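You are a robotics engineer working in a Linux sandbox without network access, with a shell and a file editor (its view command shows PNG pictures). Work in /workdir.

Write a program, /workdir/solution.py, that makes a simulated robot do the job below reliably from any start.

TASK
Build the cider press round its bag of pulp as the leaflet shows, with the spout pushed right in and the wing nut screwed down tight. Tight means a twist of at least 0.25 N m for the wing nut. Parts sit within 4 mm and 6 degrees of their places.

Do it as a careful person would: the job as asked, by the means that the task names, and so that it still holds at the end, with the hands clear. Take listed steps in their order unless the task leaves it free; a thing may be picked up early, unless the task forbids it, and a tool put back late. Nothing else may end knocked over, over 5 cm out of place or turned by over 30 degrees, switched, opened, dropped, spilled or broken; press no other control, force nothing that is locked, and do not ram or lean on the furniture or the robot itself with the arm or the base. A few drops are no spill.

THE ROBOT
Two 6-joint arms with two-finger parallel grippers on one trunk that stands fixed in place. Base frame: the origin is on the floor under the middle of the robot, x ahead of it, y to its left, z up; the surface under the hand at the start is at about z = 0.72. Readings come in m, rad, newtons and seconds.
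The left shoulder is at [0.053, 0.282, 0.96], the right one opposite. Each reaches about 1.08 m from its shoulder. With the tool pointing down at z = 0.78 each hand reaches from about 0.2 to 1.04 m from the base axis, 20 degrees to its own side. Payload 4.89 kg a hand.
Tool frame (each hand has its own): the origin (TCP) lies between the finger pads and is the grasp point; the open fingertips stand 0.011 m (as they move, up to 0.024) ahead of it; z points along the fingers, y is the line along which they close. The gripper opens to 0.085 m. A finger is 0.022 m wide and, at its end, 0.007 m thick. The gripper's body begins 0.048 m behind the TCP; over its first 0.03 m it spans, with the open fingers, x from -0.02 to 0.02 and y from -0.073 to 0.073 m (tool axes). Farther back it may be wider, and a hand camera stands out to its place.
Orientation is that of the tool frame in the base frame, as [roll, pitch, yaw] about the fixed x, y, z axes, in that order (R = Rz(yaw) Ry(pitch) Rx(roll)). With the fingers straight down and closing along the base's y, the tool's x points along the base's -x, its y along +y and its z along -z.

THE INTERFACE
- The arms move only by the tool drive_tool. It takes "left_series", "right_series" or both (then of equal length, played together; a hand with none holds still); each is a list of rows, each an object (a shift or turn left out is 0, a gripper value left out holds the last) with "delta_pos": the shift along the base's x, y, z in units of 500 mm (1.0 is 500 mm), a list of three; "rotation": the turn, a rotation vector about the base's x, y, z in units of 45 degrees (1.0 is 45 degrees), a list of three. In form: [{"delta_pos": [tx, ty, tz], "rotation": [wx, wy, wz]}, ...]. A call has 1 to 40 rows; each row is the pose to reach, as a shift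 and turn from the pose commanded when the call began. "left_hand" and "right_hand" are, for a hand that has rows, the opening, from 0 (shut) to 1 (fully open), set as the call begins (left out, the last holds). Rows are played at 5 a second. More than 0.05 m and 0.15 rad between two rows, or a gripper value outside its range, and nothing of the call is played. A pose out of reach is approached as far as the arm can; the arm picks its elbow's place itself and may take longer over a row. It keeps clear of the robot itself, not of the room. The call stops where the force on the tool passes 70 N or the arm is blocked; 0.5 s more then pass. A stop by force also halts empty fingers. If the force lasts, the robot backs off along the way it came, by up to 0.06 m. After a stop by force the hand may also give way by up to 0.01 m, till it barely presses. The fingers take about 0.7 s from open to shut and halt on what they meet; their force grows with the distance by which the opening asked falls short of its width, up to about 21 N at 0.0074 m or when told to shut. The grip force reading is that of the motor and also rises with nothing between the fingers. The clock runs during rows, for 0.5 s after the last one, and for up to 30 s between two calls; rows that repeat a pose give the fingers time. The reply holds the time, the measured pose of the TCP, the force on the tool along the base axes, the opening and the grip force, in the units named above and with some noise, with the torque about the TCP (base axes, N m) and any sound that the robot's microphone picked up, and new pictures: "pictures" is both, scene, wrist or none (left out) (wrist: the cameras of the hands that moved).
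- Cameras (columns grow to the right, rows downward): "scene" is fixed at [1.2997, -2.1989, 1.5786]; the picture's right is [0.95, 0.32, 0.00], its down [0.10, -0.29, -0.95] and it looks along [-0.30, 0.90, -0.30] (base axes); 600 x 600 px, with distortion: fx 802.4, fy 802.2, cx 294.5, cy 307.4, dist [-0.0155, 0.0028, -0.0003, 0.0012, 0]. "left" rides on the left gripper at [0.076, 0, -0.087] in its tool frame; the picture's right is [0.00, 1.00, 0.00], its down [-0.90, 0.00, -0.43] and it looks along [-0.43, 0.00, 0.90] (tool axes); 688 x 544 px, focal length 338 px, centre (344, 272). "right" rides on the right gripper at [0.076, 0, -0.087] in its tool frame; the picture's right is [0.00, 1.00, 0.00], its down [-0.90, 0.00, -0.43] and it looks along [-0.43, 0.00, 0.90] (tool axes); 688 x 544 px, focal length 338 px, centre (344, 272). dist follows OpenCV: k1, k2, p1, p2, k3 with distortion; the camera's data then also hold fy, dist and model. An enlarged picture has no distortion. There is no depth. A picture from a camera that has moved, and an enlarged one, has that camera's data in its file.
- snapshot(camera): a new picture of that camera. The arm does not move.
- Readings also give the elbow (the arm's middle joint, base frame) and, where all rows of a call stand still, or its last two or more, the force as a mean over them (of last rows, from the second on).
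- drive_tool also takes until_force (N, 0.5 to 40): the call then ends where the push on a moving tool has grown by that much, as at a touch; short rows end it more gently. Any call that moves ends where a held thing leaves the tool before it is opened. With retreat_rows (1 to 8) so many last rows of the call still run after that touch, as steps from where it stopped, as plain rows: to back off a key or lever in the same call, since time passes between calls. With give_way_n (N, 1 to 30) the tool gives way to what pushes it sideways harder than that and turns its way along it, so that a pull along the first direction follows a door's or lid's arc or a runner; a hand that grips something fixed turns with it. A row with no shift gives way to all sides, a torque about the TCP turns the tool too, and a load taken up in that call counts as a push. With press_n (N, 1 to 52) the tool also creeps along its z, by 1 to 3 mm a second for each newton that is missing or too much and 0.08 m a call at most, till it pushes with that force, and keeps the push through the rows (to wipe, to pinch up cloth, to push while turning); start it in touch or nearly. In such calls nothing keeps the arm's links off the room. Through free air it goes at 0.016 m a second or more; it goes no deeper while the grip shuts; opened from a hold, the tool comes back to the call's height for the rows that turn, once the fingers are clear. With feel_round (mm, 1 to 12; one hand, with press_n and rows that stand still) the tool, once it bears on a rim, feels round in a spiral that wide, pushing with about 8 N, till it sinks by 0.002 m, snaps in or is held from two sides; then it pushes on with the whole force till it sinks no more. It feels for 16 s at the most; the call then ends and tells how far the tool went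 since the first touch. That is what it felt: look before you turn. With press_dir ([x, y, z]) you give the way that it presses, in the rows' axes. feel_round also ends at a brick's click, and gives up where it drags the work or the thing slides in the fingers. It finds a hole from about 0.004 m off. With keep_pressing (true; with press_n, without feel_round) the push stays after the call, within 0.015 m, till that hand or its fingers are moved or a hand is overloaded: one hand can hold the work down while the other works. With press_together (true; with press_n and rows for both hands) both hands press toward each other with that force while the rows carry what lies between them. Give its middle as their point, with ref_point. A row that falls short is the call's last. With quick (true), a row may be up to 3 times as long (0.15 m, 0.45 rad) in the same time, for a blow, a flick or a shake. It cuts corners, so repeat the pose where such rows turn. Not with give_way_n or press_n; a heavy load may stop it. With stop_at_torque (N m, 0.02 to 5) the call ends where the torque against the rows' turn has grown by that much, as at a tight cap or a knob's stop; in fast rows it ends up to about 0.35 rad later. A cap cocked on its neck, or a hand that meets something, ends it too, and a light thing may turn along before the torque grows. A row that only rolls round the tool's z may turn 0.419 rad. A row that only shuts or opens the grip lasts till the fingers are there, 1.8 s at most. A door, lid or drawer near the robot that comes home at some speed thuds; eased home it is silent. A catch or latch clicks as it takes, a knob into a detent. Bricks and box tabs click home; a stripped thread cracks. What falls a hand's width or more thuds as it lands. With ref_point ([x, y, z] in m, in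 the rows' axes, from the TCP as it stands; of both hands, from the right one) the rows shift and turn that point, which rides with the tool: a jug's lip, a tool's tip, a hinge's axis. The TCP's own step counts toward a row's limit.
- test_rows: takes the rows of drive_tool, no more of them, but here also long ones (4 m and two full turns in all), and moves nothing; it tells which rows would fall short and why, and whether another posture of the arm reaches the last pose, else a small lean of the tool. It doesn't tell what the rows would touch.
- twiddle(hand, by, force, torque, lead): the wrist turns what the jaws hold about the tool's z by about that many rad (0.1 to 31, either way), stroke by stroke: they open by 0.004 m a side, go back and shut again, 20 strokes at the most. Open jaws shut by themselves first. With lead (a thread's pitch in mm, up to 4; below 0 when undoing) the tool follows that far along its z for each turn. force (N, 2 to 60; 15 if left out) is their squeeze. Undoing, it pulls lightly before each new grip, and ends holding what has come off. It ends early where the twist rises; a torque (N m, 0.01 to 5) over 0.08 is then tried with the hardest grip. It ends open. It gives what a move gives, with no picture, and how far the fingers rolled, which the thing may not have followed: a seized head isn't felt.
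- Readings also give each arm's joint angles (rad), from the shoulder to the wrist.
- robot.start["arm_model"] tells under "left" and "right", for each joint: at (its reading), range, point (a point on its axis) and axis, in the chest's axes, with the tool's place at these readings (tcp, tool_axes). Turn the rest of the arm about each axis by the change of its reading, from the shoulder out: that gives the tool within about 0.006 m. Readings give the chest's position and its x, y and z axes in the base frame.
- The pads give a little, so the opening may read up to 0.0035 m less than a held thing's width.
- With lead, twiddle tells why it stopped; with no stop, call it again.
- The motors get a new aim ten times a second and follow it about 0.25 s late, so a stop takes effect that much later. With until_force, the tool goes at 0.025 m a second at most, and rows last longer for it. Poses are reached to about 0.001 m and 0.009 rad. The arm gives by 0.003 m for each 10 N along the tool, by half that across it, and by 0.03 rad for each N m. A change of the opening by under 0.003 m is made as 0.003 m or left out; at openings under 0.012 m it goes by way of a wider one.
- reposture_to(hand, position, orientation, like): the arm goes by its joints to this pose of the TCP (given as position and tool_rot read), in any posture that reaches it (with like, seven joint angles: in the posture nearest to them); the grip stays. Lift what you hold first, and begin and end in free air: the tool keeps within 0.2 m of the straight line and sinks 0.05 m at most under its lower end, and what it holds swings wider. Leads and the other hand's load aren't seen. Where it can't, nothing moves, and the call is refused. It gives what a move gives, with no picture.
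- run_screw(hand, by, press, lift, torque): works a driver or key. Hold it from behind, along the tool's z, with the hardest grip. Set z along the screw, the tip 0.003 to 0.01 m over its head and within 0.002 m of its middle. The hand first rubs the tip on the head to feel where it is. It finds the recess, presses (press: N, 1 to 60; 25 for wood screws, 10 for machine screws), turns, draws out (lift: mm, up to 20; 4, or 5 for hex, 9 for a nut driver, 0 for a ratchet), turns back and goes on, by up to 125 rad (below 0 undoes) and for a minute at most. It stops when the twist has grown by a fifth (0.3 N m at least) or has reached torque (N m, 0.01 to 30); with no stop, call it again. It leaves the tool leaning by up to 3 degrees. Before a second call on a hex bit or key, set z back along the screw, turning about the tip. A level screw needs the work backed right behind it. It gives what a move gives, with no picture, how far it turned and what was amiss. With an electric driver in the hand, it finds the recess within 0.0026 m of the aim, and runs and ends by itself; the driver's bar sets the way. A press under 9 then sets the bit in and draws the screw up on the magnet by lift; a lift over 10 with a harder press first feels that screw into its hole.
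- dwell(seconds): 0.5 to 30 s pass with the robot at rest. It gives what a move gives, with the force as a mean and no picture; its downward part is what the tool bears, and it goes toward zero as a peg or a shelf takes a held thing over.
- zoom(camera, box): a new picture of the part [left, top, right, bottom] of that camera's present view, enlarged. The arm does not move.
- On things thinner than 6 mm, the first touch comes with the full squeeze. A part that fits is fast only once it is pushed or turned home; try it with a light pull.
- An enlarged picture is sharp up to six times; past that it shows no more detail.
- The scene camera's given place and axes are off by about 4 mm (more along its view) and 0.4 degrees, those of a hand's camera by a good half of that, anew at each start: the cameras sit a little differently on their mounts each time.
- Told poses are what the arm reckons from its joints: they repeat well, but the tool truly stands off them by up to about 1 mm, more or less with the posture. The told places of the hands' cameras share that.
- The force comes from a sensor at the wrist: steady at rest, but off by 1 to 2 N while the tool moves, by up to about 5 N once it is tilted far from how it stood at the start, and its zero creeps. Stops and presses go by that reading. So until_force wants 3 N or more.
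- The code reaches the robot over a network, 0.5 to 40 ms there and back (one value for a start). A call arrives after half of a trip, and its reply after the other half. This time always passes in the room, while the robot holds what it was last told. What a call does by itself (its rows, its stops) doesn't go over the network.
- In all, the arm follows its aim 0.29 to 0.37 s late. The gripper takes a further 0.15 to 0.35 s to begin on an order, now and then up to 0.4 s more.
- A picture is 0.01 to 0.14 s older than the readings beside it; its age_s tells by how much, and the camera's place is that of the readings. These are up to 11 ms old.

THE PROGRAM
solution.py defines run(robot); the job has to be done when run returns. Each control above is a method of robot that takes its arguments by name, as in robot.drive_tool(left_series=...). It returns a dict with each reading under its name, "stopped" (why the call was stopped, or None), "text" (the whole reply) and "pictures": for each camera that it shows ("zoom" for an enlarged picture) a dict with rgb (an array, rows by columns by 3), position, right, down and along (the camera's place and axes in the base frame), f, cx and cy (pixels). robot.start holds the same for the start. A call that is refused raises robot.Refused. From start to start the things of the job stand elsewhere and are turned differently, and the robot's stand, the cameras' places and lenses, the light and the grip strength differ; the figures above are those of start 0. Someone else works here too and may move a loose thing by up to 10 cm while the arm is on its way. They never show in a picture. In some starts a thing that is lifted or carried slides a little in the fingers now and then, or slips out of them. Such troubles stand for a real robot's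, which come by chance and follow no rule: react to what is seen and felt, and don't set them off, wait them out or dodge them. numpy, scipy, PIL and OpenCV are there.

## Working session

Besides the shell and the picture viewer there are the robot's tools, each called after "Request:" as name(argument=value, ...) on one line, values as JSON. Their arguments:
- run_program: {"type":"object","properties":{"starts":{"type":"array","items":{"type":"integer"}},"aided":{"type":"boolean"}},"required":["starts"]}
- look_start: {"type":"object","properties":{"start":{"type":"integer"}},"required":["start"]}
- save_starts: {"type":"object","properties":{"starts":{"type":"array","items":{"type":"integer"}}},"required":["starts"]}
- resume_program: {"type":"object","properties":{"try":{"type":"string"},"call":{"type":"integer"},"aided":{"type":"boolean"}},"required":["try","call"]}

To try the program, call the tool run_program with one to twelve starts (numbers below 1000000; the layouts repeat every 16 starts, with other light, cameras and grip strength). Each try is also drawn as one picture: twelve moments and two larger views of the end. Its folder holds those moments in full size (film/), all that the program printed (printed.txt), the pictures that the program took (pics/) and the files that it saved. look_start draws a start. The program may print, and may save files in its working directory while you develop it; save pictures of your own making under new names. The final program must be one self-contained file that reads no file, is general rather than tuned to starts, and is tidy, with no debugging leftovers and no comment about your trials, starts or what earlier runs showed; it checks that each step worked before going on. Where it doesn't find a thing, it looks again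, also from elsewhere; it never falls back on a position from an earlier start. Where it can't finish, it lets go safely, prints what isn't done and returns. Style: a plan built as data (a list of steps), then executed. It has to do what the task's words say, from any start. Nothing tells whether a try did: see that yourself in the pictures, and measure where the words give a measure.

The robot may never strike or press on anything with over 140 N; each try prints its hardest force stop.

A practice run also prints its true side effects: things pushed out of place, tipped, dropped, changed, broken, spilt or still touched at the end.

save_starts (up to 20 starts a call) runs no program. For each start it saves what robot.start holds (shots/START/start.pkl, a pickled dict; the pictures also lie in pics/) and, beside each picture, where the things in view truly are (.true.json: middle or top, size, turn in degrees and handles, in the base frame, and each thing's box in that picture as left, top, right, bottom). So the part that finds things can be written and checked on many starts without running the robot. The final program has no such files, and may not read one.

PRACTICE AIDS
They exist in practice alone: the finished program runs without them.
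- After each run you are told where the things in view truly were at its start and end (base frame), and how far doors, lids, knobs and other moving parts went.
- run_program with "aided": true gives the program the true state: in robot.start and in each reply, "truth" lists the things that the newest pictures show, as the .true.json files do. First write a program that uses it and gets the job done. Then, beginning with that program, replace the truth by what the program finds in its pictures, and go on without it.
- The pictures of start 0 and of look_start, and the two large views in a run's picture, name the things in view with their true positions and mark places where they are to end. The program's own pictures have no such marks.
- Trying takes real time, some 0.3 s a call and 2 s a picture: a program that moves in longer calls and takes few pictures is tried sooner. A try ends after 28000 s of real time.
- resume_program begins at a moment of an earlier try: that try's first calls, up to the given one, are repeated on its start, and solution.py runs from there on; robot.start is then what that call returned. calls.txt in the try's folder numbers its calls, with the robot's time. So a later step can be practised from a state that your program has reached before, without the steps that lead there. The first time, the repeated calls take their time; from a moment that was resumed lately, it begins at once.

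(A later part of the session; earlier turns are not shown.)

```bash
cd /workdir && cat dev/fuzz.py && cat src/50_bench.py src/60_handling.py
```

```text
# kinematic dry run of the plan on the layouts, with random moves of one thing
import sys; sys.path.insert(0,'/workdir/dev')
import offjob as J
from offjob import *
POS=pickle.load(open('/workdir/dev/pos.pkl','rb'))
NOTES=[]; LEAF=pickle.load(open('/workdir/dev/leaf.pkl','rb'))
J.log=lambda *a: NOTES.append(a) if str(a[0]).startswith(('NOTE','SETBACK')) else None
J.mark=J.trace=lambda *a:None
class FP:
    def support(s,*a): return 1.0
    def best(s,shape,poses,slack): return poses[len(poses)//2]
    def fit(s,shape,guess,*a,**k): return guess
J.settled=lambda p,k,g,d,find_turn=False:g
J.in_fingers=lambda p,k,t,g:(t@g,1.0)
def play(self,poses,width=None,**o):
    job=self.job; oth=job.other(self); r=dict(self.reading)
    B=oth.body(oth.aim)
    for p in poses[::3]+poses[-1:]:
        if self.solve(p) is None: NOTES.append(('UNREACH',self.side,p[:3,3].round(3).tolist())); break
        job.gap=min(job.gap,job.apart(self.body(p),B))
    self.aim=poses[-1]; r[self.side+'_position']=self.aim[:3,3]; r[self.side+'_tool_rot']=Rotation.from_matrix(self.aim[:3,:3]).as_euler('xyz')
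    if width is not None: r[self.side+'_width']=max(width,0.0)
    if self.load is not None: r[self.side+'_width']=self.load.kind.width
    r['stopped']=None; self.reading=r
Hand.play=play; Hand.look=lambda s,p=None:FP(); Hand.holds=lambda s:True
def lower(self,hand,seat,mouth): hand.move(seat@inv(hand.load.pose)); return 0.0
Handler.lower=lower
def push(self,hand,force):
    self.pan.pose=self.pan.pose@shift(-0.005); hand.move(self.pan.pose@SPOUT_SEAT@inv(hand.load.pose)); self.let_go(hand)
Job.spout_in_socket=lambda s,h:SPOUT_SEAT
Job.push_spout=push
def stroke(self,hand):
    hand.move(shift(z=-0.006)@hand.aim@hand.load.pose@turn(z=-(hand.roll(hand.aim)+np.pi/2))@inv(hand.load.pose)); return (hand.aim@hand.load.pose)[2,3]-self.table<0.226
Job.stroke=stroke
_b=Job.brace_pan
def brace(s,p,g):
    c=s.backstop(p,s.spout_tools(inv(p.load.pose))); a=wrapped(np.arctan2(*(inv(s.pan.pose)@c.pose@shift(z=fingertip(0)))[1::-1,3])-np.pi)
    if abs(a)>0.1 or c.rating<0.5: NOTES.append(('brace',round(float(a),1),round(float(c.rating),2)))
    return _b(s,p,g)
Job.brace_pan=brace
Bench.survey=lambda s,*k:None; Bench.count_staves=lambda s:None
_p=Handler.pass_on
def pass_on(s,t,su): NOTES.append(('relay',t.kind.name)); return _p(s,t,su)
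Handler.pass_on=pass_on
def layout(l,rng):
    st=pickle.load(open(f'/workdir/shots/{l}/start.pkl','rb')); l%=16
    job=Job(types.SimpleNamespace(start=st,Refused=KeyError)); job.gap=9
    for h in job.hands: h.job=job
    T={}
    for f in glob.glob(f'/workdir/shots/{l}/pics/*.true.json'):
        d=json.load(open(f)); d=d if isinstance(d,list) else d.get('things',d)
        for t in d: T[(t['name'],tuple(t['centre']))]=t
    Z=lambda p,a:shift(p[0],p[1],0.72)@turn(z=a)
    st=[t for t in T.values() if 'stave' in t['name']]
    for t in T.values():
        a=np.radians(t['yaw'])
        if 'pan' in t['name']: job.things.append(Thing(THE_PAN,Z(t['centre'],a-np.pi/2)@shift(-0.0128)))
        if 'hoop' in t['name']: job.things.append(Thing(THE_HOOP,Z(t['centre'],a)))
        if 'stave' in t['name']: job.things.append(Thing(A_STAVE,Z(t['centre'],a)@shift(z=0.006)))
    S=job.known(A_STAVE); my=np.mean([s.pose[1,3] for s in S])
    for g in ([s for s in S if s.pose[1,3]<my],[s for s in S if s.pose[1,3]>my]):
        p=Z(np.mean([s.pose[:3,3] for s in g],0),heading(g[0].pose)); x=np.array([(inv(p)@s.pose)[0,3] for s in g])
        job.things.append(Thing(A_RACK,p@shift((x.min()+x.max())/2)))
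    for n,k in (('plate',THE_PLATE),('block',THE_BLOCK),('washer',THE_WASHER),('nut',THE_NUT),('spout',THE_SPOUT)):
        p=POS[(n,l)]; a=heading(p)
        if n=='nut': a=rng.uniform(0,6.28)
        if n=='spout': a+=np.pi*rng.integers(2)
        if (n,l)==('washer',6): p=shift(0.76,-0.25)
        job.things.append(Thing(k,Z(p[:3,3],a)))
    p=LEAF[l]; job.things.append(Thing(THE_LEAFLET,Z(p[:3,3]-(0,0.02,0),0.0) if l not in (2,10) else Z((0.415,-0.447),0)))
    job.ground=cv2.convexHull(np.float32([t.pose[:2,3] for t in job.things]))
    return job
def disturb(job,rng,kind):
    t=job.known(kind)[0]; old=t.pose
    for _ in range(200):
        a=rng.uniform(0,6.28); d=rng.uniform(0.05,0.1); t.pose=shift(d*np.cos(a),d*np.sin(a))@old
        b=moved_balls(t.pose,kind.columns)
        if job.gaps(b[:,:3]*(1,1,0),b[:,3:],[t]).min()>0.002 and t.pose[0,3]+kind.radius<POS_EDGE(job): return (t.pose-old)[:2,3].round(3).tolist()
    t.pose=old
POS_EDGE=lambda job:job.ground[:,0,0].max()+0.07
def dry(l,seed=0,kind=None,only=None):
    rng=np.random.default_rng(seed*100+l); job=layout(l,rng); NOTES.clear(); t=time.time()
    mv=kind and disturb(job,rng,kind); res='ok'
    for s in PLAN[5:only]:
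        try: s.action(job,*s.arguments)
        except Setback as e: res=f'FAIL {s.aim}: {e}'; break
    print(l,seed,kind and kind.name,mv,res,'gap %.3f'%job.gap,[[x.tolist() if hasattr(x,'tolist') else x for x in n] for n in NOTES],'%.0fs'%(time.time()-t),flush=True)
    return job
if __name__=='__main__':
    for l in eval(sys.argv[1]):
        for seed in eval(sys.argv[2]): dry(l,seed,*eval('['+sys.argv[3]+']') if len(sys.argv)>3 else ())
# ---------------------------------------------------------------------------------------------
# The table: where things are, and how the hands get about over them
# ---------------------------------------------------------------------------------------------

LOOKOUTS = [(0.58, -0.33), (0.58, 0.2), (0.42, -0.25), (0.66, -0.1), (0.42, 0.15), (0.7, -0.55), (0.7, 0.4)]
WORK_AREA = np.arange(0.28, 1.04, 0.004), np.arange(-0.84, 0.64, 0.004)
LEAFLET_LOOKOUTS = [(0.45, -0.3), (0.53, -0.38), (0.45, 0.3), (0.53, 0.38)]
ARM_SPACING = 0.065
# How far the middle of a way may be shifted ahead and to the arm's own side.
DETOURS = [(0.0, 0.0), (0.08, 0.08), (0.12, 0.0), (0.0, 0.12), (-0.08, 0.08), (-0.1, 0.0)]
# Turn about the upright from the arm's bearing, lean towards the shoulder and lean to the side.
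CALIBRATION_VIEWS = [(-2.1, 0.1, 0.0), (-1.0, 0.35, 0.25), (0.1, -0.1, -0.15), (1.2, 0.35, -0.25), (2.2, 0.1, 0.15)]


def fence_line(start):
    """The y of the fence, from the table's edge in the first picture; if that is not clear, close by the arm."""
    data = start['pictures']['left']
    edges = shift(start['left_position'][0], 0, NOMINAL_TABLE) @ twist(grid([0], np.arange(0.42, 0.9, 0.004), *[[0]] * 4))
    scores = Picture(data, table_tint(data['rgb'])).scores(TABLE_END, edges, 0.004, loose=True)
    return edges[scores.argmax() if scores.max() > 0.25 else 0, 1, 3] + FENCE_GAP


class Bench:
    """What is known of the things on the table, and safe ways between them."""

    def __init__(self, robot):
        self.robot = robot
        self.fence = fence_line(robot.start)
        self.hands = [Hand(robot, side, self.fence) for side in ('left', 'right')]
        self.table = NOMINAL_TABLE
        self.things, self.built, self.fallen, self.fumbles = [], [], [], []
        self.ground = self.last_seen = None

    def known(self, kind):
        return [thing for thing in self.things if thing.kind is kind]

    def missing(self, kind):
        """Whether a part of that kind is neither on the table, nor in a hand, nor built in."""
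        present = self.things + self.built + [hand.load for hand in self.hands if hand.load is not None]
        return sum(thing.kind is kind for thing in present) < (POCKET_COUNT if kind is A_STAVE else 1)

    @property
    def pan(self):
        return self.known(THE_PAN)[0]

    def other(self, hand):
        return self.hands[hand is self.hands[0]]

    def nearest_hand(self, place):
        return min(self.hands, key=lambda hand: (hand.load is not None, norm(hand.base[:2] - place[:2])))

    def columns(self, ignore=()):
        columns = [moved_balls(thing.pose, thing.kind.columns)
                   for thing in self.things + self.fallen if thing not in ignore]
        columns += [moved_balls(self.pan.pose @ thing.pose, thing.kind.columns)
                    for thing in self.built if thing not in ignore]
        return np.vstack([np.empty((0, 4))] + columns)

    def gaps(self, points, radius=0.0, ignore=()):
        """How far level discs of that radius round the points are from the nearest thing or the fence."""
        columns = self.columns(ignore)
        across = cdist(points[:, :2], columns[:, :2]) - columns[:, 3] - radius
        gaps = np.hypot(np.maximum(across, 0), np.maximum(points[:, 2:] - columns[:, 2], 0)).min(1, initial=1.0)
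        return np.minimum(gaps, self.fence - points[:, 1] - np.ravel(radius))

    def room(self, tools, width, load=None, ignore=()):
        """The least gap between the things and a gripper, with its load, at these tool poses."""
        tools = np.array(tools)
        balls = moved_balls(tools, gripper_balls(width))
        room = (self.gaps(balls[:, :3], ignore=ignore) - balls[:, 3]).min()
        if load is not None:
            room = min(room, self.gaps(*load.underside(tools), ignore).min())
        return room

    def arm_room(self, hand, tools):
        """The least gap between the arm's links and the things or the table, at these tool poses."""
        # The upper arm has to work close to the leaflet, so it gets no margin beyond the leaflet's own.
        balls = np.vstack([hand.links(tool, upper_arm=0.02) for tool in tools])
        return (np.minimum(self.gaps(balls[:, :3]), balls[:, 2] - self.table) - balls[:, 3]).min()

    @staticmethod
    def apart(first, second):
        """The gap between two bodies given as balls."""
        return (cdist(first[:, :3], second[:, :3]) - first[:, 3:] - second[:, 3]).min()

    def route(self, hand, target, width=None):
        """The corners of a free way up, over and down to the target, as high as the reach allows, or None."""
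        opening = hand.width if width is None else max(width, hand.width)
        needed = min(0.012, self.room([hand.aim, target], opening, hand.load) - 0.002)
        needed_by_arm = min(0.0, self.arm_room(hand, [hand.aim, target]) - 0.005)
        hanging = 0.03 if hand.load is None else max(0.03, target[2, 3] - hand.load.outline(target)[:, 2].min(),
                                                     hand.load.pose[2, 3])
        bystander = self.other(hand).body(self.other(hand).aim)
        spacing = min(ARM_SPACING, self.apart(hand.body(hand.aim), bystander)) - 0.01
        heights = self.table + hanging + np.arange(SPINDLE_HEIGHT + 0.04, 0.0, -0.03)
        for turned, (ahead, outward), height in product((0.5, 0.0, 0.99), DETOURS, heights):
            corners = [hand.raised(hand.aim, height), hand.raised(target, height), target]
            if (turned, ahead, outward) != (0.5, 0.0, 0.0):
                across = hand.way(*corners[:2])
                middle = across[len(across) // 2][:3, 3] + (ahead, outward * np.sign(hand.base[1]), 0)
                corners.insert(1, pose_of(across[int(len(across) * turned)][:3, :3], middle))
            poses = hand.path(corners, 0.015)
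            if (self.room(poses, opening, hand.load) > needed and hand.ease(*poses[1::3]) > -0.1
                    and self.arm_room(hand, poses[1::3]) > needed_by_arm
                    and all(self.apart(hand.body(pose), bystander) > spacing for pose in poses[1::3])):
                return corners
        return None

    def travel(self, hand, target, width=None, alone=True):
        """Take the hand to the target; alone parks the other hand first."""
        other = self.other(hand)
        if alone and norm(other.aim[:3, 3] - other.home[:3, 3]) > 0.02:
            if self.route(other, other.home) is None:
                self.travel(hand, hand.home, alone=False)
            self.travel(other, other.home, alone=False)
        corners = self.route(hand, target, width)
        if corners is None:
            raise Setback(f'there is no free way for the {hand.side} hand')
        hand.move(*corners, width=width)

    def park(self):
        inner = min(self.hands, key=lambda hand: hand.aim[0, 3])
        self.travel(inner, inner.home)

    def find_leaflet(self):
        """Find the leaflet, so that the hands can keep off it."""
        for x, y in LEAFLET_LOOKOUTS:
            hand, side = self.nearest_hand(np.array([x, y])), np.sign(y)
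            self.travel(hand, shift(x, y, self.table + 0.55) @ turn(z=side * np.pi / 2) @ DOWN, FULL_OPENING)
            picture = hand.look()
            poses = nearby(shift(x, y + side * 0.22, self.table), 0.28, 0.008, 0.2, 0.04)
            likely = poses[np.argsort(-picture.scores(LEAFLET, poses, 0.005))[:60:4]]
            pose = max((picture.fit(LEAFLET, guess, reaches=(0.008, 0.004, 0.002)) for guess in likely),
                       key=lambda pose: picture.support(LEAFLET, pose, 0.003))
            log('leaflet', picture.support(LEAFLET, pose, 0.003), six(pose))  #DEV
            mark(picture, LEAFLET, pose, 'leaflet')  #DEV
            if picture.support(LEAFLET, pose, 0.003) > 0.6:
                return self.things.append(Thing(THE_LEAFLET, pose))
        raise Setback('the leaflet could not be found')

    def survey(self, *kinds):
        """Find things of these kinds afresh, from one lookout after another."""
        old = [thing for thing in self.things if thing.kind in kinds]
        wanted = list(kinds) + [A_RACK] * (A_RACK in kinds)
        for x, y in LOOKOUTS:
            hand = self.nearest_hand(np.array([x, y]))
            lookout = hand.raised(shift(x, y, self.table) @ DOWN, self.table + 0.5)
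            if norm(lookout[:2, 3] - (x, y)) > 0.15:
                continue
            self.travel(hand, lookout, None if hand.load else FULL_OPENING)
            picture = hand.look()
            for kind in list(wanted):
                thing = self.spot(hand, picture, kind, old)
                if thing is not None:
                    self.things = [kept for kept in self.things if kept.kind is not kind or kept not in old]
                    self.things.append(thing)
                    wanted.remove(kind)
            if not wanted:
                return
        raise Setback('the ' + ' and the '.join(kind.name for kind in wanted) + ' could not be found')

    def spot(self, hand, picture, kind, ignore):
        """Search the picture for a thing of that kind, and confirm it in an enlarged picture."""
        places = grid(*WORK_AREA, [self.table])
        places = places[picture.shows(picture.project(places), 10)]
        turn_step = None if kind.marks is not None or len(kind.turns) > 2 else 0.007 / kind.radius
        taken = [thing for thing in self.things if thing not in ignore]
        for thing in taken:
            for x, y, _, radius in moved_balls(thing.pose, thing.kind.columns):
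                places = places[np.hypot(places[:, 0] - x, places[:, 1] - y) > radius + 0.008]
        for merit, guess in sorted(search(picture, kind.outer, places, turn_step), key=lambda found: -found[0]):
            thing = Thing(kind, guess)
            if merit < 0.3 or not picture.shows(picture.project(thing.outline())).all():
< truncated lines 265-310 >
...e.fit(RIM, pose, [0.01, 0.01, 0.004, 0.004, 0.004, 1e-5])
            pose = picture.best(PAN, turned_copies(pose, 0.01, 0.08), 0.001)
            pose = picture.fit(PAN, pose, [0.01, 0.01, 0.004, 0.006, 0.006, 0.1], (0.002, 0.001, 0.0007))
            log('cal view', hand.side, picture.support(RIM, pose), picture.support(PAN, pose), six(pose, self.pan.pose))  #DEV
            if picture.support(RIM, pose) < 0.3:
                self.survey(THE_PAN)
                raise Setback('the pan is not where it was')
            pictures.append(picture)
            edges.append(picture.edges(PAN, pose, 0.0007))
        # The unknowns, in units of their likely sizes: the mount, the pan, and the arm's error at each view.
        sizes = np.array([[0.003] * 3 + [0.005] * 3, [0.02, 0.02, 0.001, 1e-4, 1e-4, 0.1]]
                         + [[0.0002] * 3 + [0.0005] * 3] * len(pictures))
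        level = shift(z=self.table - self.pan.pose[2, 3]) @ self.pan.pose

        def errors(unknowns):
            mount, moved, *strays = twist(unknowns.reshape(-1, 6) * sizes)
            misfits = [picture.misfit(found, level @ moved, picture.told @ stray @ mount)
                       for picture, found, stray in zip(pictures, edges, strays)]
            return np.concatenate([softened(np.concatenate(misfits), 0.7), unknowns])

        unknowns = least_squares(errors, np.zeros(sizes.size), max_nfev=40).x.reshape(-1, 6)
        log('cal', hand.side, unknowns[:2] * sizes[:2] * 1000, 'strays', abs(unknowns[2:]).max(0))  #DEV
        if len(pictures) < 3 or abs(unknowns[2:]).max() > 10:
            self.survey(THE_PAN)
            raise Setback(f'the views of the {hand.side} camera do not agree')
        hand.correction, moved = twist(unknowns[:2] * sizes[:2])
        self.table += moved[2, 3] / 2
        self.pan.pose = shift(*(level @ moved)[:2, 3], self.table) @ turn(z=heading(level @ moved))

    def count_staves(self):
        """Find the racks afresh, and the staves that stand in them."""
        self.survey(A_RACK)
        staves = []
        for rack in self.known(A_RACK):
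            hand = self.nearest_hand(rack.pose[:3, 3])
            self.travel(hand, hand.raised(shift(*rack.pose[:3, 3]) @ DOWN, self.table + 0.33), FULL_OPENING)
            picture = hand.look(apply(rack.pose, grid([-0.06, 0.06], [-0.13, 0.13], [0.0, 0.13])))
            rack.pose = settled(picture, A_RACK, rack.pose, 0.024)
            options = []
            for pose in (rack.pose, rack.pose @ turn(z=np.pi)):
                guesses = [nearby(pose @ shift(x, y, RACK_FLOOR), 0.004, 0.0005) for x, y in RACK_SLOTS]
                slots = [picture.fit(STAVE_TOP, picture.best(STAVE_TOP, poses, 0.0005), reaches=(0.001, 0.0008))
                         for poses in guesses]
                log('slots', [round(float(picture.support(STAVE_TOP, slot)), 2) for slot in slots])  #DEV
                options.append((pose, [slot for slot in slots if picture.support(STAVE_TOP, slot) > 0.4]))
            rack.pose, slots = max(options, key=lambda option: len(option[1]))
            mark(picture, STAVE_TOP, slots[0] if slots else rack.pose, 'staves')  #DEV
            staves += [Thing(A_STAVE, slot) for slot in slots]
        self.things = [thing for thing in self.things if thing.kind is not A_STAVE] + staves


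# ---------------------------------------------------------------------------------------------
# Taking things up and setting them down
# ---------------------------------------------------------------------------------------------

HOVER = 0.07
# Shifts to try, one after another, where a part lands on the edge of its seat.
NUDGES = [(0, 0), (0, 0), (0.0015, 0), (-0.0015, 0), (0, 0.0015), (0, -0.0015)]
Choice = namedtuple('Choice', 'rating hand grip pose')


def best_of(choices):
    return max(choices, key=lambda choice: choice.rating)


def anywhere(hand, grip):
    """The rating of a hand and grip for a thing that has no particular place to go."""
    return np.inf


class Handler(Bench):
    """Chooses hands and grips, and watches what they hold."""

    def rating(self, hand, tools, width, rise, ignore=()):
        """Above 0 where the hand can work at these tool poses, and above 1 where it can with ease."""
        room = self.room(tools, width, ignore=ignore)
        ease = hand.ease(*tools, shift(z=rise) @ tools[0]) if room > 0 else -1
        if ease <= 0:
            return -1
        space = self.apart(hand.body(shift(z=rise) @ tools[0]), self.other(hand).parked) - ARM_SPACING
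        least = min(ease / 0.25, room / 0.006, space / 0.06, (self.arm_room(hand, tools) - 0.005) / 0.02, 1)
        return least + 0.1 * min(ease, 1) + 3 * min(room, 0.03) if least > 0 else -1

    def best_turn(self, hand, kind, pose, grip, width, rise, ignore=()):
        """Of the turns that leave a thing at that pose the same, the one that suits this grip best."""
        poses = [pose @ turn(z=angle) for angle in kind.turns]
        return best_of(Choice(self.rating(hand, [pose @ grip], width, rise, ignore), hand, grip, pose)
                       for pose in poses)

    def best_pick(self, hand, thing, grip):
        return self.best_turn(hand, thing.kind, thing.pose, grip, thing.kind.opening, HOVER, [thing])

    def choose(self, thing, suits):
        """The hand and grip for a thing; suits(hand, grip) rates them for where it is going."""
        choices = []
        for grip in thing.kind.grips:
            for hand in self.hands:
                pick = self.best_pick(hand, thing, grip)
                rating = min(pick.rating, suits(hand, grip)) if pick.rating > 0 else -1
                failures = sum(tried.hand is hand and tried.grip is grip for tried in thing.tries)
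                choices.append(pick._replace(rating=rating * 0.2 ** failures))
            if best_of(choices).rating > 1:
                break
        return best_of(choices)

    def take(self, thing, choice):
        """Look at the thing from close by, grip it and lift it."""
        kind, hand, grip = thing.kind, choice.hand, choice.grip
        thing.tries.append(choice)
        self.last_seen = thing.pose[:3, 3]
        self.travel(hand, choice.pose @ grip @ shift(z=-HOVER), kind.opening)
        picture = hand.look(apply(choice.pose, np.vstack([kind.shape.outline[:, :3], dots(0.02, kind.height)])))
        pose = settled(picture, kind, choice.pose, 0.004)
        log('close', kind.name, picture.support(kind.outer, pose, 0.0006), six(pose, choice.pose))  #DEV
        mark(picture, kind.shape, pose, 'close ' + kind.name)  #DEV
        if picture.support(kind.outer, pose, 0.0006) < 0.4:
            self.things.remove(thing)
            raise Setback(f'the {kind.name} was not where it had been')
        thing.pose = pose
        self.grasp(hand, thing, grip)
        self.things.remove(thing)
        self.lift(hand)

    def lift(self, hand):
        """Bring a thing just gripped off the table."""
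        aside = self.way_out(hand)
        hand.move(shift(z=0.004) @ hand.aim, shift(*aside, 0.004) @ hand.aim, shift(*aside, 0.03) @ hand.aim, step=0.01)
        if not hand.holds():
            raise Setback(f'the {hand.load.kind.name} did not come up with the fingers')

    def grasp(self, hand, thing, grip):
        """From close above the thing, go down round it and shut the fingers."""
        tool = thing.pose @ grip
        hand.move(tool @ shift(z=-0.04))
        if hand.touch(tool, 6, 0.004):
            hand.move(tool @ shift(z=-HOVER))
            raise Setback(f'the fingers met something on their way to the {thing.kind.name}')
        hand.rest(0.0)
        ahead, _, deeper = (inv(hand.tool) @ tool)[:3, 3]
        hand.load = Thing(thing.kind, shift(ahead, 0, deeper) @ inv(grip))
        hand.gripped = hand.load.pose

    def way_out(self, hand):
        """The least level shift that brings a thing just gripped out from under the pan and its spout."""
        bulk = moved_balls(hand.tool @ hand.load.pose, hand.load.kind.columns)
        below = [thing for thing in self.things if thing is not self.pan]
        shifts = grid(span(0.04, 0.005), span(0.04, 0.005), [0.0])
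        for aside in shifts[np.argsort(norm(shifts, axis=1))]:
            if (self.gaps(bulk[:, :3] + aside, bulk[:, 3:], below).min() > 0.003 and not aside.any()
                    or self.gaps((bulk[:, :3] + aside) * (1, 1, 0), bulk[:, 3:]).min() > 0.005
                    and self.room([shift(*aside * share) @ hand.tool for share in (0.5, 1)], hand.width) > 0):
                return aside[:2]
        return np.zeros(2)

    def measure_load(self, hand):
        """See how the load lies in the fingers now."""
        kind, tool = hand.load.kind, hand.tool
        if not hand.holds():
            raise Setback(f'the {kind.name} is not in the fingers')
        outline = apply(hand.load.pose, (kind.held or kind.shape).outline[:, :3])
        picture = hand.look(apply(tool, np.vstack([outline + (0.02, 0, 0), outline - (0.02, 0, 0)])))
        pose, fit = in_fingers(picture, kind, tool, hand.gripped)
        mark(picture, kind.held or kind.shape, pose, 'held ' + kind.name)  #DEV
        hand.load.pose = inv(tool) @ pose

    def measure_pan(self, hand):
        """Bring the pan's place up to date from where the hand stands, unless the hoop hides it."""
        picture = hand.look(apply(self.pan.pose, dots(0.145, RIM_HEIGHT, 16)))
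        pose = picture.fit(PAN, self.pan.pose, [0.002, 0.002, 1e-5, 1e-5, 1e-5, 0.01])
        log('pan', hand.side, picture.support(RIM, pose), picture.support(PAN, pose), six(pose, self.pan.pose))  #DEV
        mark(picture, PAN, pose, 'pan')  #DEV
        if picture.support(RIM, pose) > 0.2:
            self.pan.pose = pose
        elif not any(thing.kind is THE_HOOP for thing in self.built):
            raise Setback('the pan is not where it was')

    def lower(self, hand, seat, mouth):
        """Lower the load, slowly from mouth above its seat on; returns how far above the seat it stops."""
        target = seat @ inv(hand.load.pose)
        slow = shift(z=mouth + 0.006) @ target
        # The plate's long bore rubs on the spindle unless the hand gives way to it.
        guard = {'force': 9, 'give_way_n': 3} if hand.load.kind is THE_PLATE else {'force': 5}
        if hand.aim[2, 3] < slow[2, 3] + 0.003 or not hand.touch(slow, 5, 0.005):
            hand.touch(shift(z=-0.008) @ target, step=0.0015, **guard)
        log('lower', hand.load.kind.name, six(hand.tool @ hand.load.pose, seat), hand.force)  #DEV
        return hand.tool[2, 3] - target[2, 3]

    def put_in(self, hand, holder, seat, clear, mouth, play=0.005):
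        """Bring the load over its seat in the holder and lower it to within play; all are heights above the seat."""
        self.travel(hand, shift(z=clear) @ holder.pose @ seat @ inv(hand.load.pose))
        for nudge in NUDGES:
            self.measure_load(hand)
            if holder is self.pan and hand.load.kind is not THE_PLATE:
                self.measure_pan(hand)
            place = holder.pose @ seat @ shift(*nudge)
            hand.move(shift(z=clear) @ place @ inv(hand.load.pose))
            if abs(self.lower(hand, place, mouth)) < play:
                return
            hand.move(shift(z=clear) @ place @ inv(hand.load.pose), step=0.02)
        raise Setback(f'the {hand.load.kind.name} does not go into its place')

    def let_go(self, hand, rise=HOVER):
        """Open the fingers a little and rise; returns the thing, with its pose in the base frame."""
        thing, hand.load = hand.load, None
        thing.pose = hand.tool @ thing.pose
        self.last_seen = thing.pose[:3, 3]
        hand.rest(thing.kind.width + 0.012)
        hand.move(shift(z=rise) @ hand.aim, step=0.025)
        return thing

    def free_places(self, radius):
        """Places with room for a thing of that radius among those on the table, the handiest for both arms first."""
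        places = grid(WORK_AREA[0][::5], WORK_AREA[1][::5], [self.table])
        places = places[[cv2.pointPolygonTest(self.ground, tuple(place[:2]), True) > -0.02 for place in places]]
        gaps = self.gaps(places, radius)
        reach = cdist(places[:, :2], [hand.base[:2] for hand in self.hands]).max(1)
        order = np.argsort(np.maximum(reach, 0.7) - 2 * np.minimum(gaps, 0.06))
        return places[order[gaps[order] > 0.02]]

    def free_pose(self, hand):
        """Where this hand can set its load down."""
        kind, grip = hand.load.kind, inv(hand.load.pose)
        for place, angle in product(self.free_places(kind.radius), ANY_TURN[::3]):
            if self.rating(hand, [shift(*place) @ turn(z=angle) @ grip], kind.opening, HOVER) > 1:
                return shift(*place) @ turn(z=angle)
        raise Setback(f'there is no free place for the {kind.name}')

    def put_on_table(self, hand, pose):
        self.travel(hand, shift(z=0.04) @ pose @ inv(hand.load.pose))
        self.measure_load(hand)
        hand.move(shift(z=0.03) @ pose @ inv(hand.load.pose))
        self.lower(hand, pose, 0.002)
        thing = self.let_go(hand)
        thing.pose = shift(*thing.pose[:2, 3], pose[2, 3]) @ turn(z=heading(thing.pose))
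        self.things.append(thing)

    def clear_round(self, thing):
        """Move aside a loose part that keeps the fingers from this thing."""
        for part in sorted(self.things, key=lambda part: norm(part.pose[:2, 3] - thing.pose[:2, 3])):
            if part.kind in LOOSE_PARTS and 0 < norm(part.pose[:2, 3] - thing.pose[:2, 3]) < part.kind.radius + 0.1:
                pick = self.choose(part, anywhere)
                if pick.rating > 0:
                    log('NOTE clear', part.kind.name)  #DEV
                    self.take(part, pick)
                    return self.put_on_table(pick.hand, self.free_pose(pick.hand))
        self.things.remove(thing)
        self.last_seen = thing.pose[:3, 3]
        raise Setback(f'no hand can get at the {thing.kind.name}')

    def pass_on(self, thing, suits):
        """Move a thing to a place on the table from where a hand can take it in a way that suits."""
        kind = thing.kind
        pick = self.choose(thing, anywhere)
        if pick.rating <= 0:
            return self.clear_round(thing)
        takers = [(hand, grip) for grip in kind.grips for hand in self.hands if suits(hand, grip) > 0]
        if takers:
            for place, angle in product(self.free_places(kind.radius)[:40], ANY_TURN[::2]):
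                there = Thing(kind, shift(*place) @ turn(z=angle))
                if (self.rating(pick.hand, [there.pose @ pick.grip], kind.opening, HOVER, [thing]) > 1
                        and any(self.best_pick(hand, there, grip).rating > 1 for hand, grip in takers)):
                    self.take(thing, pick)
                    return self.put_on_table(pick.hand, there.pose)
        raise Setback(f'no hand can bring the {kind.name} to its place')
```

```bash
cd /workdir && cat src/40_hand.py src/45_kinds.py
```

```text
# ---------------------------------------------------------------------------------------------
# An arm with its gripper and camera
# ---------------------------------------------------------------------------------------------

FULL_OPENING = 0.085
ROLL_LIMIT = 2.92
MOST_ROWS = 40
JOINTS = [0, 1, 3, 4, 5, 6]


def fingertip(width):
    """How far the fingertips stand ahead of the tool centre point at this opening."""
    return np.sqrt(0.057 ** 2 - (width / 2 - 0.0052) ** 2) - 0.0325


def gripper_balls(width):
    """The gripper as balls (x, y, z, radius) in the tool frame."""
    tip, side = fingertip(width), width / 2
    finger = [(0.006, side + 0.0045, tip - 0.005, 0.005), (0.005, side + 0.007, tip - 0.015, 0.007),
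              (0.004, side + 0.007, tip - 0.028, 0.008), (0.005, side + 0.018, tip - 0.049, 0.014),
              (0.002, 0.040 + side / 2.2, -0.047, 0.013), (0.002, 0.054 + side / 8, -0.068 - side / 3, 0.013)]
    balls = [(x * a, y * b, z, radius) for x, y, z, radius in finger for a in (-1, 1) for b in (-1, 1)]
    return np.array(balls + [(0, 0, -0.068, 0.021), (0, 0, -0.12, 0.04), (0, 0, -0.17, 0.042), (0, 0, -0.23, 0.05),
                             (-0.045, 0, -0.10, 0.025), (0.08, 0, -0.10, 0.021)])


def moved_balls(pose, balls):
    centres = apply(pose, balls[:, :3]).reshape(-1, 3)
    return np.c_[centres, np.resize(balls[:, 3], len(centres))]


class Hand:
    """One arm: what it can reach, how it moves and what its camera sees."""

    def __init__(self, robot, side, fence):
        self.robot, self.side, self.reading = robot, side, robot.start
        model = robot.start['arm_model'][side]
        self.chest = pose_of(np.transpose(robot.start['chest axes']), robot.start['chest position'])
        self.zero, self.limits, self.pivots, self.axes = (np.array(model[key])[JOINTS]
                                                          for key in ('at', 'range', 'point', 'axis'))
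        self.axes /= norm(self.axes, axis=1, keepdims=True)
        self.zero_tool = pose_of(Rotation.from_matrix(np.transpose(model['tool_axes'])).as_matrix(), model['tcp'])
        self.base = apply(self.chest, self.pivots)[0]
        self.home = shift(self.base[0] + 0.32, min(self.base[1] * 1.3, fence - 0.13), NOMINAL_TABLE + 0.48) @ DOWN
        self.parked = self.body(self.home)
        self.aim = self.tool
        self.tint = table_tint(robot.start['pictures'][side]['rgb'])
        self.mount = inv(self.tool) @ Picture(robot.start['pictures'][side], self.tint).told
        self.correction = np.eye(4)
        self.load = self.gripped = None

    @property
    def tool(self):
        rotation = Rotation.from_euler('xyz', self.reading[self.side + '_tool_rot'])
        return pose_of(rotation.as_matrix(), self.reading[self.side + '_position'])

    @property
    def width(self):
        return self.reading[self.side + '_width']

    @property
    def force(self):
        return np.array(self.reading.get(self.side + '_mean force', self.reading[self.side + '_ft_force']))

    @property
    def moment(self):
        return np.array(self.reading[self.side + '_moment'])

    def holds(self):
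        """Whether the fingers stand at the width of the load."""
        return max(0.0015, self.load.kind.width - 0.004) < self.width < self.load.kind.width + 0.004

    def chain(self, angles):
        """The tool's pose, and a point and the axis of each joint, at these joint angles."""
        pose, pivots, axes = self.chest, [], []
        rotations = Rotation.from_rotvec(self.axes * (angles - self.zero)[:, None]).as_matrix()
        for pivot, axis, rotation in zip(self.pivots, self.axes, rotations):
            pivots.append(pose[:3, :3] @ pivot + pose[:3, 3])
            axes.append(pose[:3, :3] @ axis)
            pose = pose @ pose_of(rotation, pivot - rotation @ pivot)
        return pose @ self.zero_tool, np.array(pivots), np.array(axes)

    def bearing(self, pose):
        return np.arctan2(*(pose[:2, 3] - self.base[:2])[::-1])

    def solve(self, target):
        """Joint angles for the tool pose in the arm's present posture, or None."""
        start, angles = self.chest @ self.zero_tool, self.zero.copy()
        swing = self.bearing(target) - self.bearing(start)
        angles[0] += swing * self.axes[0, 2]
        angles[5] += wrapped(heading(target) - heading(start) - swing) * self.axes[5, 2]
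        for _ in range(25):
            tool, pivots, axes = self.chain(angles)
            error = difference(target, tool)
            if norm(error) < 1e-4:
                angles[5] = wrapped(angles[5])
                return angles
            jacobian = np.c_[np.cross(axes, tool[:3, 3] - pivots), axes].T
            step = np.linalg.solve(jacobian.T @ jacobian + 1e-5 * np.eye(6), jacobian.T @ error)
            angles += step * min(1, 0.4 / abs(step).max())
            angles[:5] = np.clip(angles[:5], *self.limits[:5].T)
        return None

    def ease(self, *targets):
        """The least margin, in radians, to a straight elbow or a joint's limit at these tool poses."""
        least = np.inf
        for target in targets:
            angles = self.solve(target)
            if angles is None:
                return -1.0
            least = min(least, angles[2] - 0.25, 2.6 - angles[2], ROLL_LIMIT - abs(angles[5]),
                        abs(np.sin(angles[4])) - 0.25)
        return least

    def roll(self, target):
        """The wrist's angle at that tool pose, anticlockwise as seen from above."""
        return self.solve(target)[5] * self.axes[5, 2]

    def links(self, target, upper_arm=0.06):
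        """The arm as balls, with the tool at target."""
        pivots = self.chain(self.solve(target))[1]
        elbow = pivots[2] + (pivots[4] - pivots[3])
        links = [(pivots[1], elbow, upper_arm), (elbow, pivots[2], 0.06), (pivots[2], pivots[3], 0.05),
                 (pivots[3], pivots[4], 0.055), (pivots[4], pivots[5], 0.055)]
        return np.vstack([np.c_[np.linspace(start, end, 10), np.full(10, radius)] for start, end, radius in links])

    def body(self, target):
        return np.vstack([self.links(target), moved_balls(target, gripper_balls(0.03))])

    def raised(self, pose, height):
        """The pose at that height or above, drawn in towards the shoulder as far as the reach demands."""
        pose = shift(z=max(0.0, height - pose[2, 3])) @ pose
        inward = turn(z=self.bearing(pose))[:3, 0] * -0.015
        nearer = (shift(*(inward * count)) @ pose for count in range(15))
        return next((option for option in nearer if self.ease(option) > 0), pose)

    def way(self, start, end, step=0.04, turn_step=0.13):
        """Poses along the straight way from start to end, turning the way round that the wrist allows."""
        first, last = self.solve(start), self.solve(end)
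        yaw = 0.0 if first is None or last is None else (last - first)[[0, 5]] @ self.axes[[0, 5], 2]
        rest = difference(turn(z=-yaw) @ end, start)[3:]
        offset = end[:3, 3] - start[:3, 3]
        count = int(max(norm(offset) / step, norm(rest + (0, 0, yaw)) / turn_step)) + 1
        return [pose_of((turn(z=yaw * share) @ turn(*(rest * share)) @ start)[:3, :3], start[:3, 3] + offset * share)
                for share in np.arange(1, count + 1) / count]

    def path(self, targets, step=0.04):
        poses = [self.aim]
        for target in targets:
            poses += self.way(poses[-1], target, step)
        return poses

    def play(self, poses, width=None, **options):
        """Drive through the poses; returns why the arm stopped short, or None."""
        if width is not None:
            options[self.side + '_hand'] = min(1.0, width / FULL_OPENING)
        while poses:
            steps = np.array([difference(pose, self.aim) for pose in poses[:MOST_ROWS]])
            count = int(np.argmax(np.append(norm(steps[:, 3:], axis=1) > 2.9, True)))
            rows = [{'delta_pos': (step[:3] / 0.5).tolist(), 'rotation': (step[3:] / (np.pi / 4)).tolist()}
                    for step in steps[:count]]
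            self.reading = self.robot.drive_tool(**{self.side + '_series': rows}, **options)
            trace(self, options)  #DEV
            stopped = self.reading['stopped']
            if stopped:
                self.aim = self.reached([self.aim] + poses[:count]) if "row's line" in stopped else self.tool
                if self.load is not None and 'left the tool' in stopped:
                    self.rest()
                    raise Setback(f'the {self.load.kind.name} slipped from the {self.side} hand')
                return stopped
            self.aim, poses = poses[count - 1], poses[count:]
        return None

    def reached(self, poses):
        """The place on the line through the poses that is nearest to the tool."""
        line = [displaced(start, share * difference(end, start))
                for start, end in zip(poses, poses[1:]) for share in np.linspace(0, 1, 11)]
        return min(line, key=lambda pose: norm(pose[:3, 3] - self.tool[:3, 3]))

    def move(self, *targets, width=None, step=0.04):
        """Move through free air along straight lines."""
        poses = self.path(targets, step)
        stopped = self.play(poses[1:] + poses[-1:], width)
        if stopped or norm(self.tool[:3, 3] - targets[-1][:3, 3]) > 0.01:
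            self.aim = self.tool
            raise Setback(f'the {self.side} hand did not get where it was sent ({stopped})')
        if norm(poses[-1][:3, 3] - poses[-2][:3, 3]) > 0.004:
            self.aim = self.tool

    def touch(self, target, force, step=0.002, **options):
        """Creep towards target; returns whether a push of that force ended the move."""
        step = max(step, norm(target[:3, 3] - self.aim[:3, 3]) / (MOST_ROWS - 1))
        return self.play(self.way(self.aim, target, step, 0.02), until_force=force, **options) is not None

    def rest(self, width=None):
        """Stand still, setting the opening if one is given."""
        self.play([self.aim] * (3 if width is None else 1), width)

    def look(self, points=None):
        """A picture from this hand, enlarged to the points if any are given."""
        if points is None:
            data = self.robot.snapshot(camera=self.side)['pictures'][self.side]
        else:
            whole = self.robot.start['pictures'][self.side]
            size = np.array(whole['rgb'].shape[1::-1])
            local = apply(inv(self.tool @ self.mount @ self.correction), points)
            pixels = (whole['cx'], whole['cy']) + whole['f'] * local[:, :2] / np.maximum(local[:, 2:], 0.02)
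            half = size * np.clip(((np.ptp(pixels, axis=0) + 24) / size).max(), 1 / 5, 1) / 2
            middle = np.clip((pixels.min(0) + pixels.max(0)) / 2, half, size - half)
            box = np.round([middle - half, middle + half]).astype(int).ravel().tolist()
            data = self.robot.zoom(camera=self.side, box=box)['pictures']['zoom']
        return Picture(data, self.tint, self.correction)


# ---------------------------------------------------------------------------------------------
# How each kind of thing is seen and held
# ---------------------------------------------------------------------------------------------

PAD = 0.008
ANY_TURN = np.arange(24) * np.pi / 12
TILTS = (0.0, 0.25, -0.25, 0.5, -0.5)


@dataclass(eq=False)
class Kind:
    name: str
    shape: Shape                # all that is fitted
    outer: Shape                # what a search looks for
    marks: Optional[Shape]      # what shows the turn of a round thing
    columns: np.ndarray         # its bulk as upright cylinders: x, y, top, radius
    turns: Sequence             # the turns that leave it the same
    width: float = 0.0          # between the fingers on it
    opening: float = 0.0        # between the fingers on their way to it
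    grips: Sequence = ()        # tool poses in its frame, the best first
    held: Optional[Shape] = None    # what shows of it in the fingers, if not its shape
    sag: float = 0.003          # how far it may tip against the fingers
    solid: Optional[Shape] = None   # what shows of it when it lies anyhow
    reversible: bool = False    # whether it is the same upside down

    @property
    def radius(self):
        return (norm(self.columns[:, :2], axis=1) + self.columns[:, 3]).max()

    @property
    def height(self):
        return self.shape.outline[:, 2].max()

    @property
    def middle(self):
        return np.array([0, 0, self.height / 2])

    @property
    def size(self):
        return norm(self.solid.outline[:, :3] - self.middle, axis=1).max()


def grip_at(x, height, width, yaw=0.0, tilt=0.0):
    """The tool's pose in a part's frame, with the lowest corner of the fingertips at that height."""
    pad_height = height + PAD * np.cos(tilt) + 0.011 * abs(np.sin(tilt))
    return shift(x, 0, pad_height) @ turn(z=yaw) @ turn(y=tilt) @ DOWN @ shift(z=PAD - fingertip(width))


def ring_kind(name, shape, columns, width, tips, tilts=TILTS, **more):
    return Kind(name, shape, shape, None, np.array(columns), ANY_TURN, width, width + 0.016,
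                [grip_at(0, tips, width, tilt=tilt) for tilt in tilts], **more)


THE_PAN = Kind('pan', PAN, RIM, PAN._replace(outline=SOCKET),
               np.array([(0, 0, RIM_HEIGHT, RIM_RADIUS), (0, 0, BAG_HEIGHT, 0.066), (0, 0, SPINDLE_HEIGHT, 0.008),
                         *grid([0.121, 0.134], [-0.0105, 0.0, 0.0105], [RIM_HEIGHT], [0.007])]), [0.0],
               SOCKET_WIDTH, 0.052, [grip_at(0.131, RIM_HEIGHT - 0.014, SOCKET_WIDTH, yaw) for yaw in (0, np.pi)])
THE_LEAFLET = Kind('leaflet', LEAFLET, LEAFLET, None,
                   np.vstack([grid([-0.613 * top], span(0.2, 0.025), [top + 0.015], [0.02])
                              for top in np.arange(0.02, 0.26, 0.028)]), [0.0])
A_RACK = Kind('rack', RACK, RACK, None, grid([-0.027, 0.027], span(0.093, 0.031), [RACK_HEIGHT], [0.024]),
              [0.0, np.pi])
A_STAVE = Kind('stave', STAVE_TOP, STAVE_TOP, None, grid([0], [-0.0085, 0, 0.0085], [STAVE_LENGTH], [0.0055]),
               [0.0, np.pi], STAVE_THICKNESS, 0.030,
               [grip_at(0, STAVE_LENGTH - 0.018, STAVE_THICKNESS, np.pi / 2)], HELD_STAVE,
               solid=SOLID_STAVE, reversible=True)
THE_SPOUT = Kind('spout', SPOUT, SPOUT, None, grid([-0.021, 0, 0.021], [0], [SPOUT_HEIGHT], [0.013]),
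                 [0.0], SPOUT_WIDTH, 0.038,
                 [grip_at(-0.0095, 0.0025, SPOUT_WIDTH, yaw, tilt) for tilt in TILTS[:3] for yaw in (0, np.pi)],
                 solid=SOLID_SPOUT)
THE_HOOP = Kind('hoop', HOOP, BAND, TABS,
                np.vstack([np.c_[dots(0.079, HOOP_HEIGHT, 40), np.full(40, 0.008)],
                           grid([-TAB_RADIUS, TAB_RADIUS], [-0.01, 0, 0.01], [TAB_TOP], [0.004])]),
                [0.0, np.pi], 0.004, 0.024,
                [grip_at(TAB_RADIUS, HOOP_HEIGHT + 0.002, 0.004, yaw) for yaw in (np.pi / 2, -np.pi / 2)],
                sag=0.05, solid=SOLID_HOOP)
THE_PLATE = ring_kind('plate', PLATE, [(0, 0, 0.014, 0.0667), (0, 0, PLATE_HEIGHT, 0.023)], 0.046, 0.017,
                      (0.55, -0.55), solid=SOLID_PLATE)
THE_BLOCK = ring_kind('block', BLOCK, [(0, 0, BLOCK_HEIGHT, 0.027)], 0.054, 0.007, solid=SOLID_BLOCK, reversible=True)
THE_WASHER = ring_kind('washer', WASHER, [(0, 0, WASHER_HEIGHT, 0.021)], 0.042, 0.003,
                       solid=SOLID_WASHER, reversible=True)
THE_NUT = Kind('wing nut', NUT, HUB, WINGS,
               np.array([(0, 0, NUT_HEIGHT, 0.018), *grid(span(0.04, 0.01), [0], [0.036], [0.006])]),
               [0.0, np.pi], 0.036, 0.05,
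               [grip_at(0, 0.005, 0.036, yaw, tilt) for tilt in TILTS for yaw in (0.0, 0.35, -0.35, 0.7, -0.7)],
               solid=SOLID_NUT)
LOOSE_PARTS = (THE_HOOP, THE_PLATE, THE_NUT, THE_BLOCK, THE_WASHER, THE_SPOUT)


class Thing:
    """A thing on the table, in a hand (its pose in the tool's frame) or built in (in the pan's frame)."""

    def __init__(self, kind, pose):
        self.kind, self.pose, self.tries = kind, pose, []

    def outline(self, frame=np.eye(4)):
        return apply(frame @ self.pose, self.kind.shape.outline[:, :3])

    def underside(self, frames):
        """The middles and the radius of level discs that cover it from below, in each of the frames."""
        if self.kind.shape.solid:
            return apply(frames @ self.pose, self.kind.columns[:, :3]).reshape(-1, 3), 0.002
        return (frames @ self.pose)[:, :3, 3], self.kind.radius


def shows_socket(picture, pan):
    return picture.support(THE_PAN.marks, pan, 0.0015) > 0.5


def settled(picture, kind, guess, doubt, find_turn=False):
    """The pose of an upright thing that is within doubt of the guess."""
    pose = guess
    for half in (doubt, doubt / 4) if doubt > 0.008 else (doubt,):
        step = max(half / 6, 0.001)
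        if kind.marks is None and len(kind.turns) <= 2:
            pose = picture.best(kind.shape, nearby(pose, half, step, 0.12, 0.03), step)
        else:
            pose = picture.best(kind.outer, nearby(pose, half, step), step)
    if find_turn and kind.marks is not None:
        turned = picture.best(kind.marks, turned_copies(picture.fit(kind.outer, pose), 0.02), 0.0015)
        turned = picture.fit(kind.shape, turned, reaches=(0.002, 0.0012, 0.0008))
        return turned if kind is not THE_PAN or shows_socket(picture, turned) else picture.fit(kind.outer, pose)
    if find_turn and len(kind.turns) == 1:
        ends = [picture.fit(kind.shape, pose @ turn(z=angle)) for angle in (0, np.pi)]
        pose = picture.best(kind.shape, np.array(ends), 0.0005)
    return picture.fit(kind.shape, pose, reaches=(0.002, 0.0012, 0.0008))


def slid_stave(picture, pads, pose):
    """The pose of a held stave, from the edges that cross a line along its middle in the picture."""
    eye = (inv(pads) @ picture.camera)[:3, 3] * (1, 0, 1)
    rays = np.arange(0.0, 1.0, 0.002)
    middle = eye + 0.2 * np.c_[-np.sin(rays), 0 * rays, np.cos(rays)]
    pixels = picture.project(apply(pads, middle[:, None] + grid([0], span(0.003, 0.0005), [0])))
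    profile = np.sqrt(picture.sampled(pixels).mean(1))
    change = np.roll(profile, -2, 0) - np.roll(profile, 2, 0)
    edge = norm(change - median_filter(change, (15, 1)), axis=1) * picture.shows(pixels[:, 0], 10)
    slides = grid(span(0.008, 0.0004), [0], span(0.012, 0.0008), [0], span(0.3, 0.005), [0])
    corners = apply(twist(slides), apply(inv(pads) @ pose, STAVE_CORNERS)) - eye
    angles = np.arctan2(-corners[..., 0], corners[..., 2])
    # The narrow side, between the first two corners, has no edge across it.
    crossed = np.interp(angles[:, :2] + (0.01, -0.01), rays, np.cumsum(np.maximum(edge - 1, 0)))
    merit = (np.interp(angles, rays, edge / (edge + 1)) @ (1.5, 1, 1, 1) - np.minimum(np.diff(crossed)[:, 0], 1)
             - 0.12 * np.log1p(norm(slides / (0.001, 1, 0.001, 1, 0.008, 1), axis=1) ** 2))
    return pads @ twist(slides[merit.argmax()]) @ inv(pads) @ pose


def in_fingers(picture, kind, tool, gripped):
    """The pose of a held thing, which may have slid or tipped since it was gripped, and how well that fits."""
    shape, pads = kind.held or kind.shape, tool @ shift(z=fingertip(kind.width) - PAD)
    freedom = np.array([0.001, 0.0005, 0.001, kind.sag, 0.02, 0.01])
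    reaches = (0.004, 0.002, 0.001) if kind is THE_HOOP else (0.0015, 0.001, 0.0005)
    if kind is A_STAVE:
        pose = slid_stave(picture, pads, tool @ gripped)
        pose = picture.fit(shape, pose, freedom * (0.01, 1, 0.01, 1, 0.01, 0.1), reaches[1:], pads, 0.0005)
        log('fingers', kind.name, picture.support(shape, pose, 0.0006), 0.0, *[six(inv(pads) @ pose @ inv(tool @ gripped) @ pads)] * 2)  #DEV
        return pose, picture.support(shape, pose, 0.0006)
    slid = kept = picture.fit(shape, tool @ gripped, freedom, reaches, pads, 0.0005)
    for reach, step, tip, tip_step in ((0.015, 0.0015, 0.6, 0.04), (0.0025, 0.0005, 0.04, 0.01)):
        slides = twist(grid(span(reach, step), [0], span(reach, step), [0], span(tip, tip_step), [0]))
        slid = picture.best(shape, pads @ slides @ inv(pads) @ slid, step)
    slid = picture.fit(shape, slid, freedom * (3, 1, 3, 1, 3, 1), reaches, pads, 0.0003)
    fits = picture.support(shape, kept, 0.0003), picture.support(shape, slid, 0.0003)
    log('fingers', kind.name, *fits, *[six(inv(pads) @ pose @ inv(tool @ gripped) @ pads) for pose in (kept, slid)])  #DEV
    return (slid, fits[1]) if fits[1] > 1.15 * fits[0] else (kept, fits[0])


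def likeness(picture, kind, pose):
    """From 0 to 1, how well the picture bears out a loose thing at that pose."""
    if kind is THE_PAN:
        return picture.support(RIM, pose, 0.002) * shows_socket(picture, pose)
    return picture.support(kind.outer, pose, 0.0006) * picture.colour_match(kind.outer, pose, True)
```

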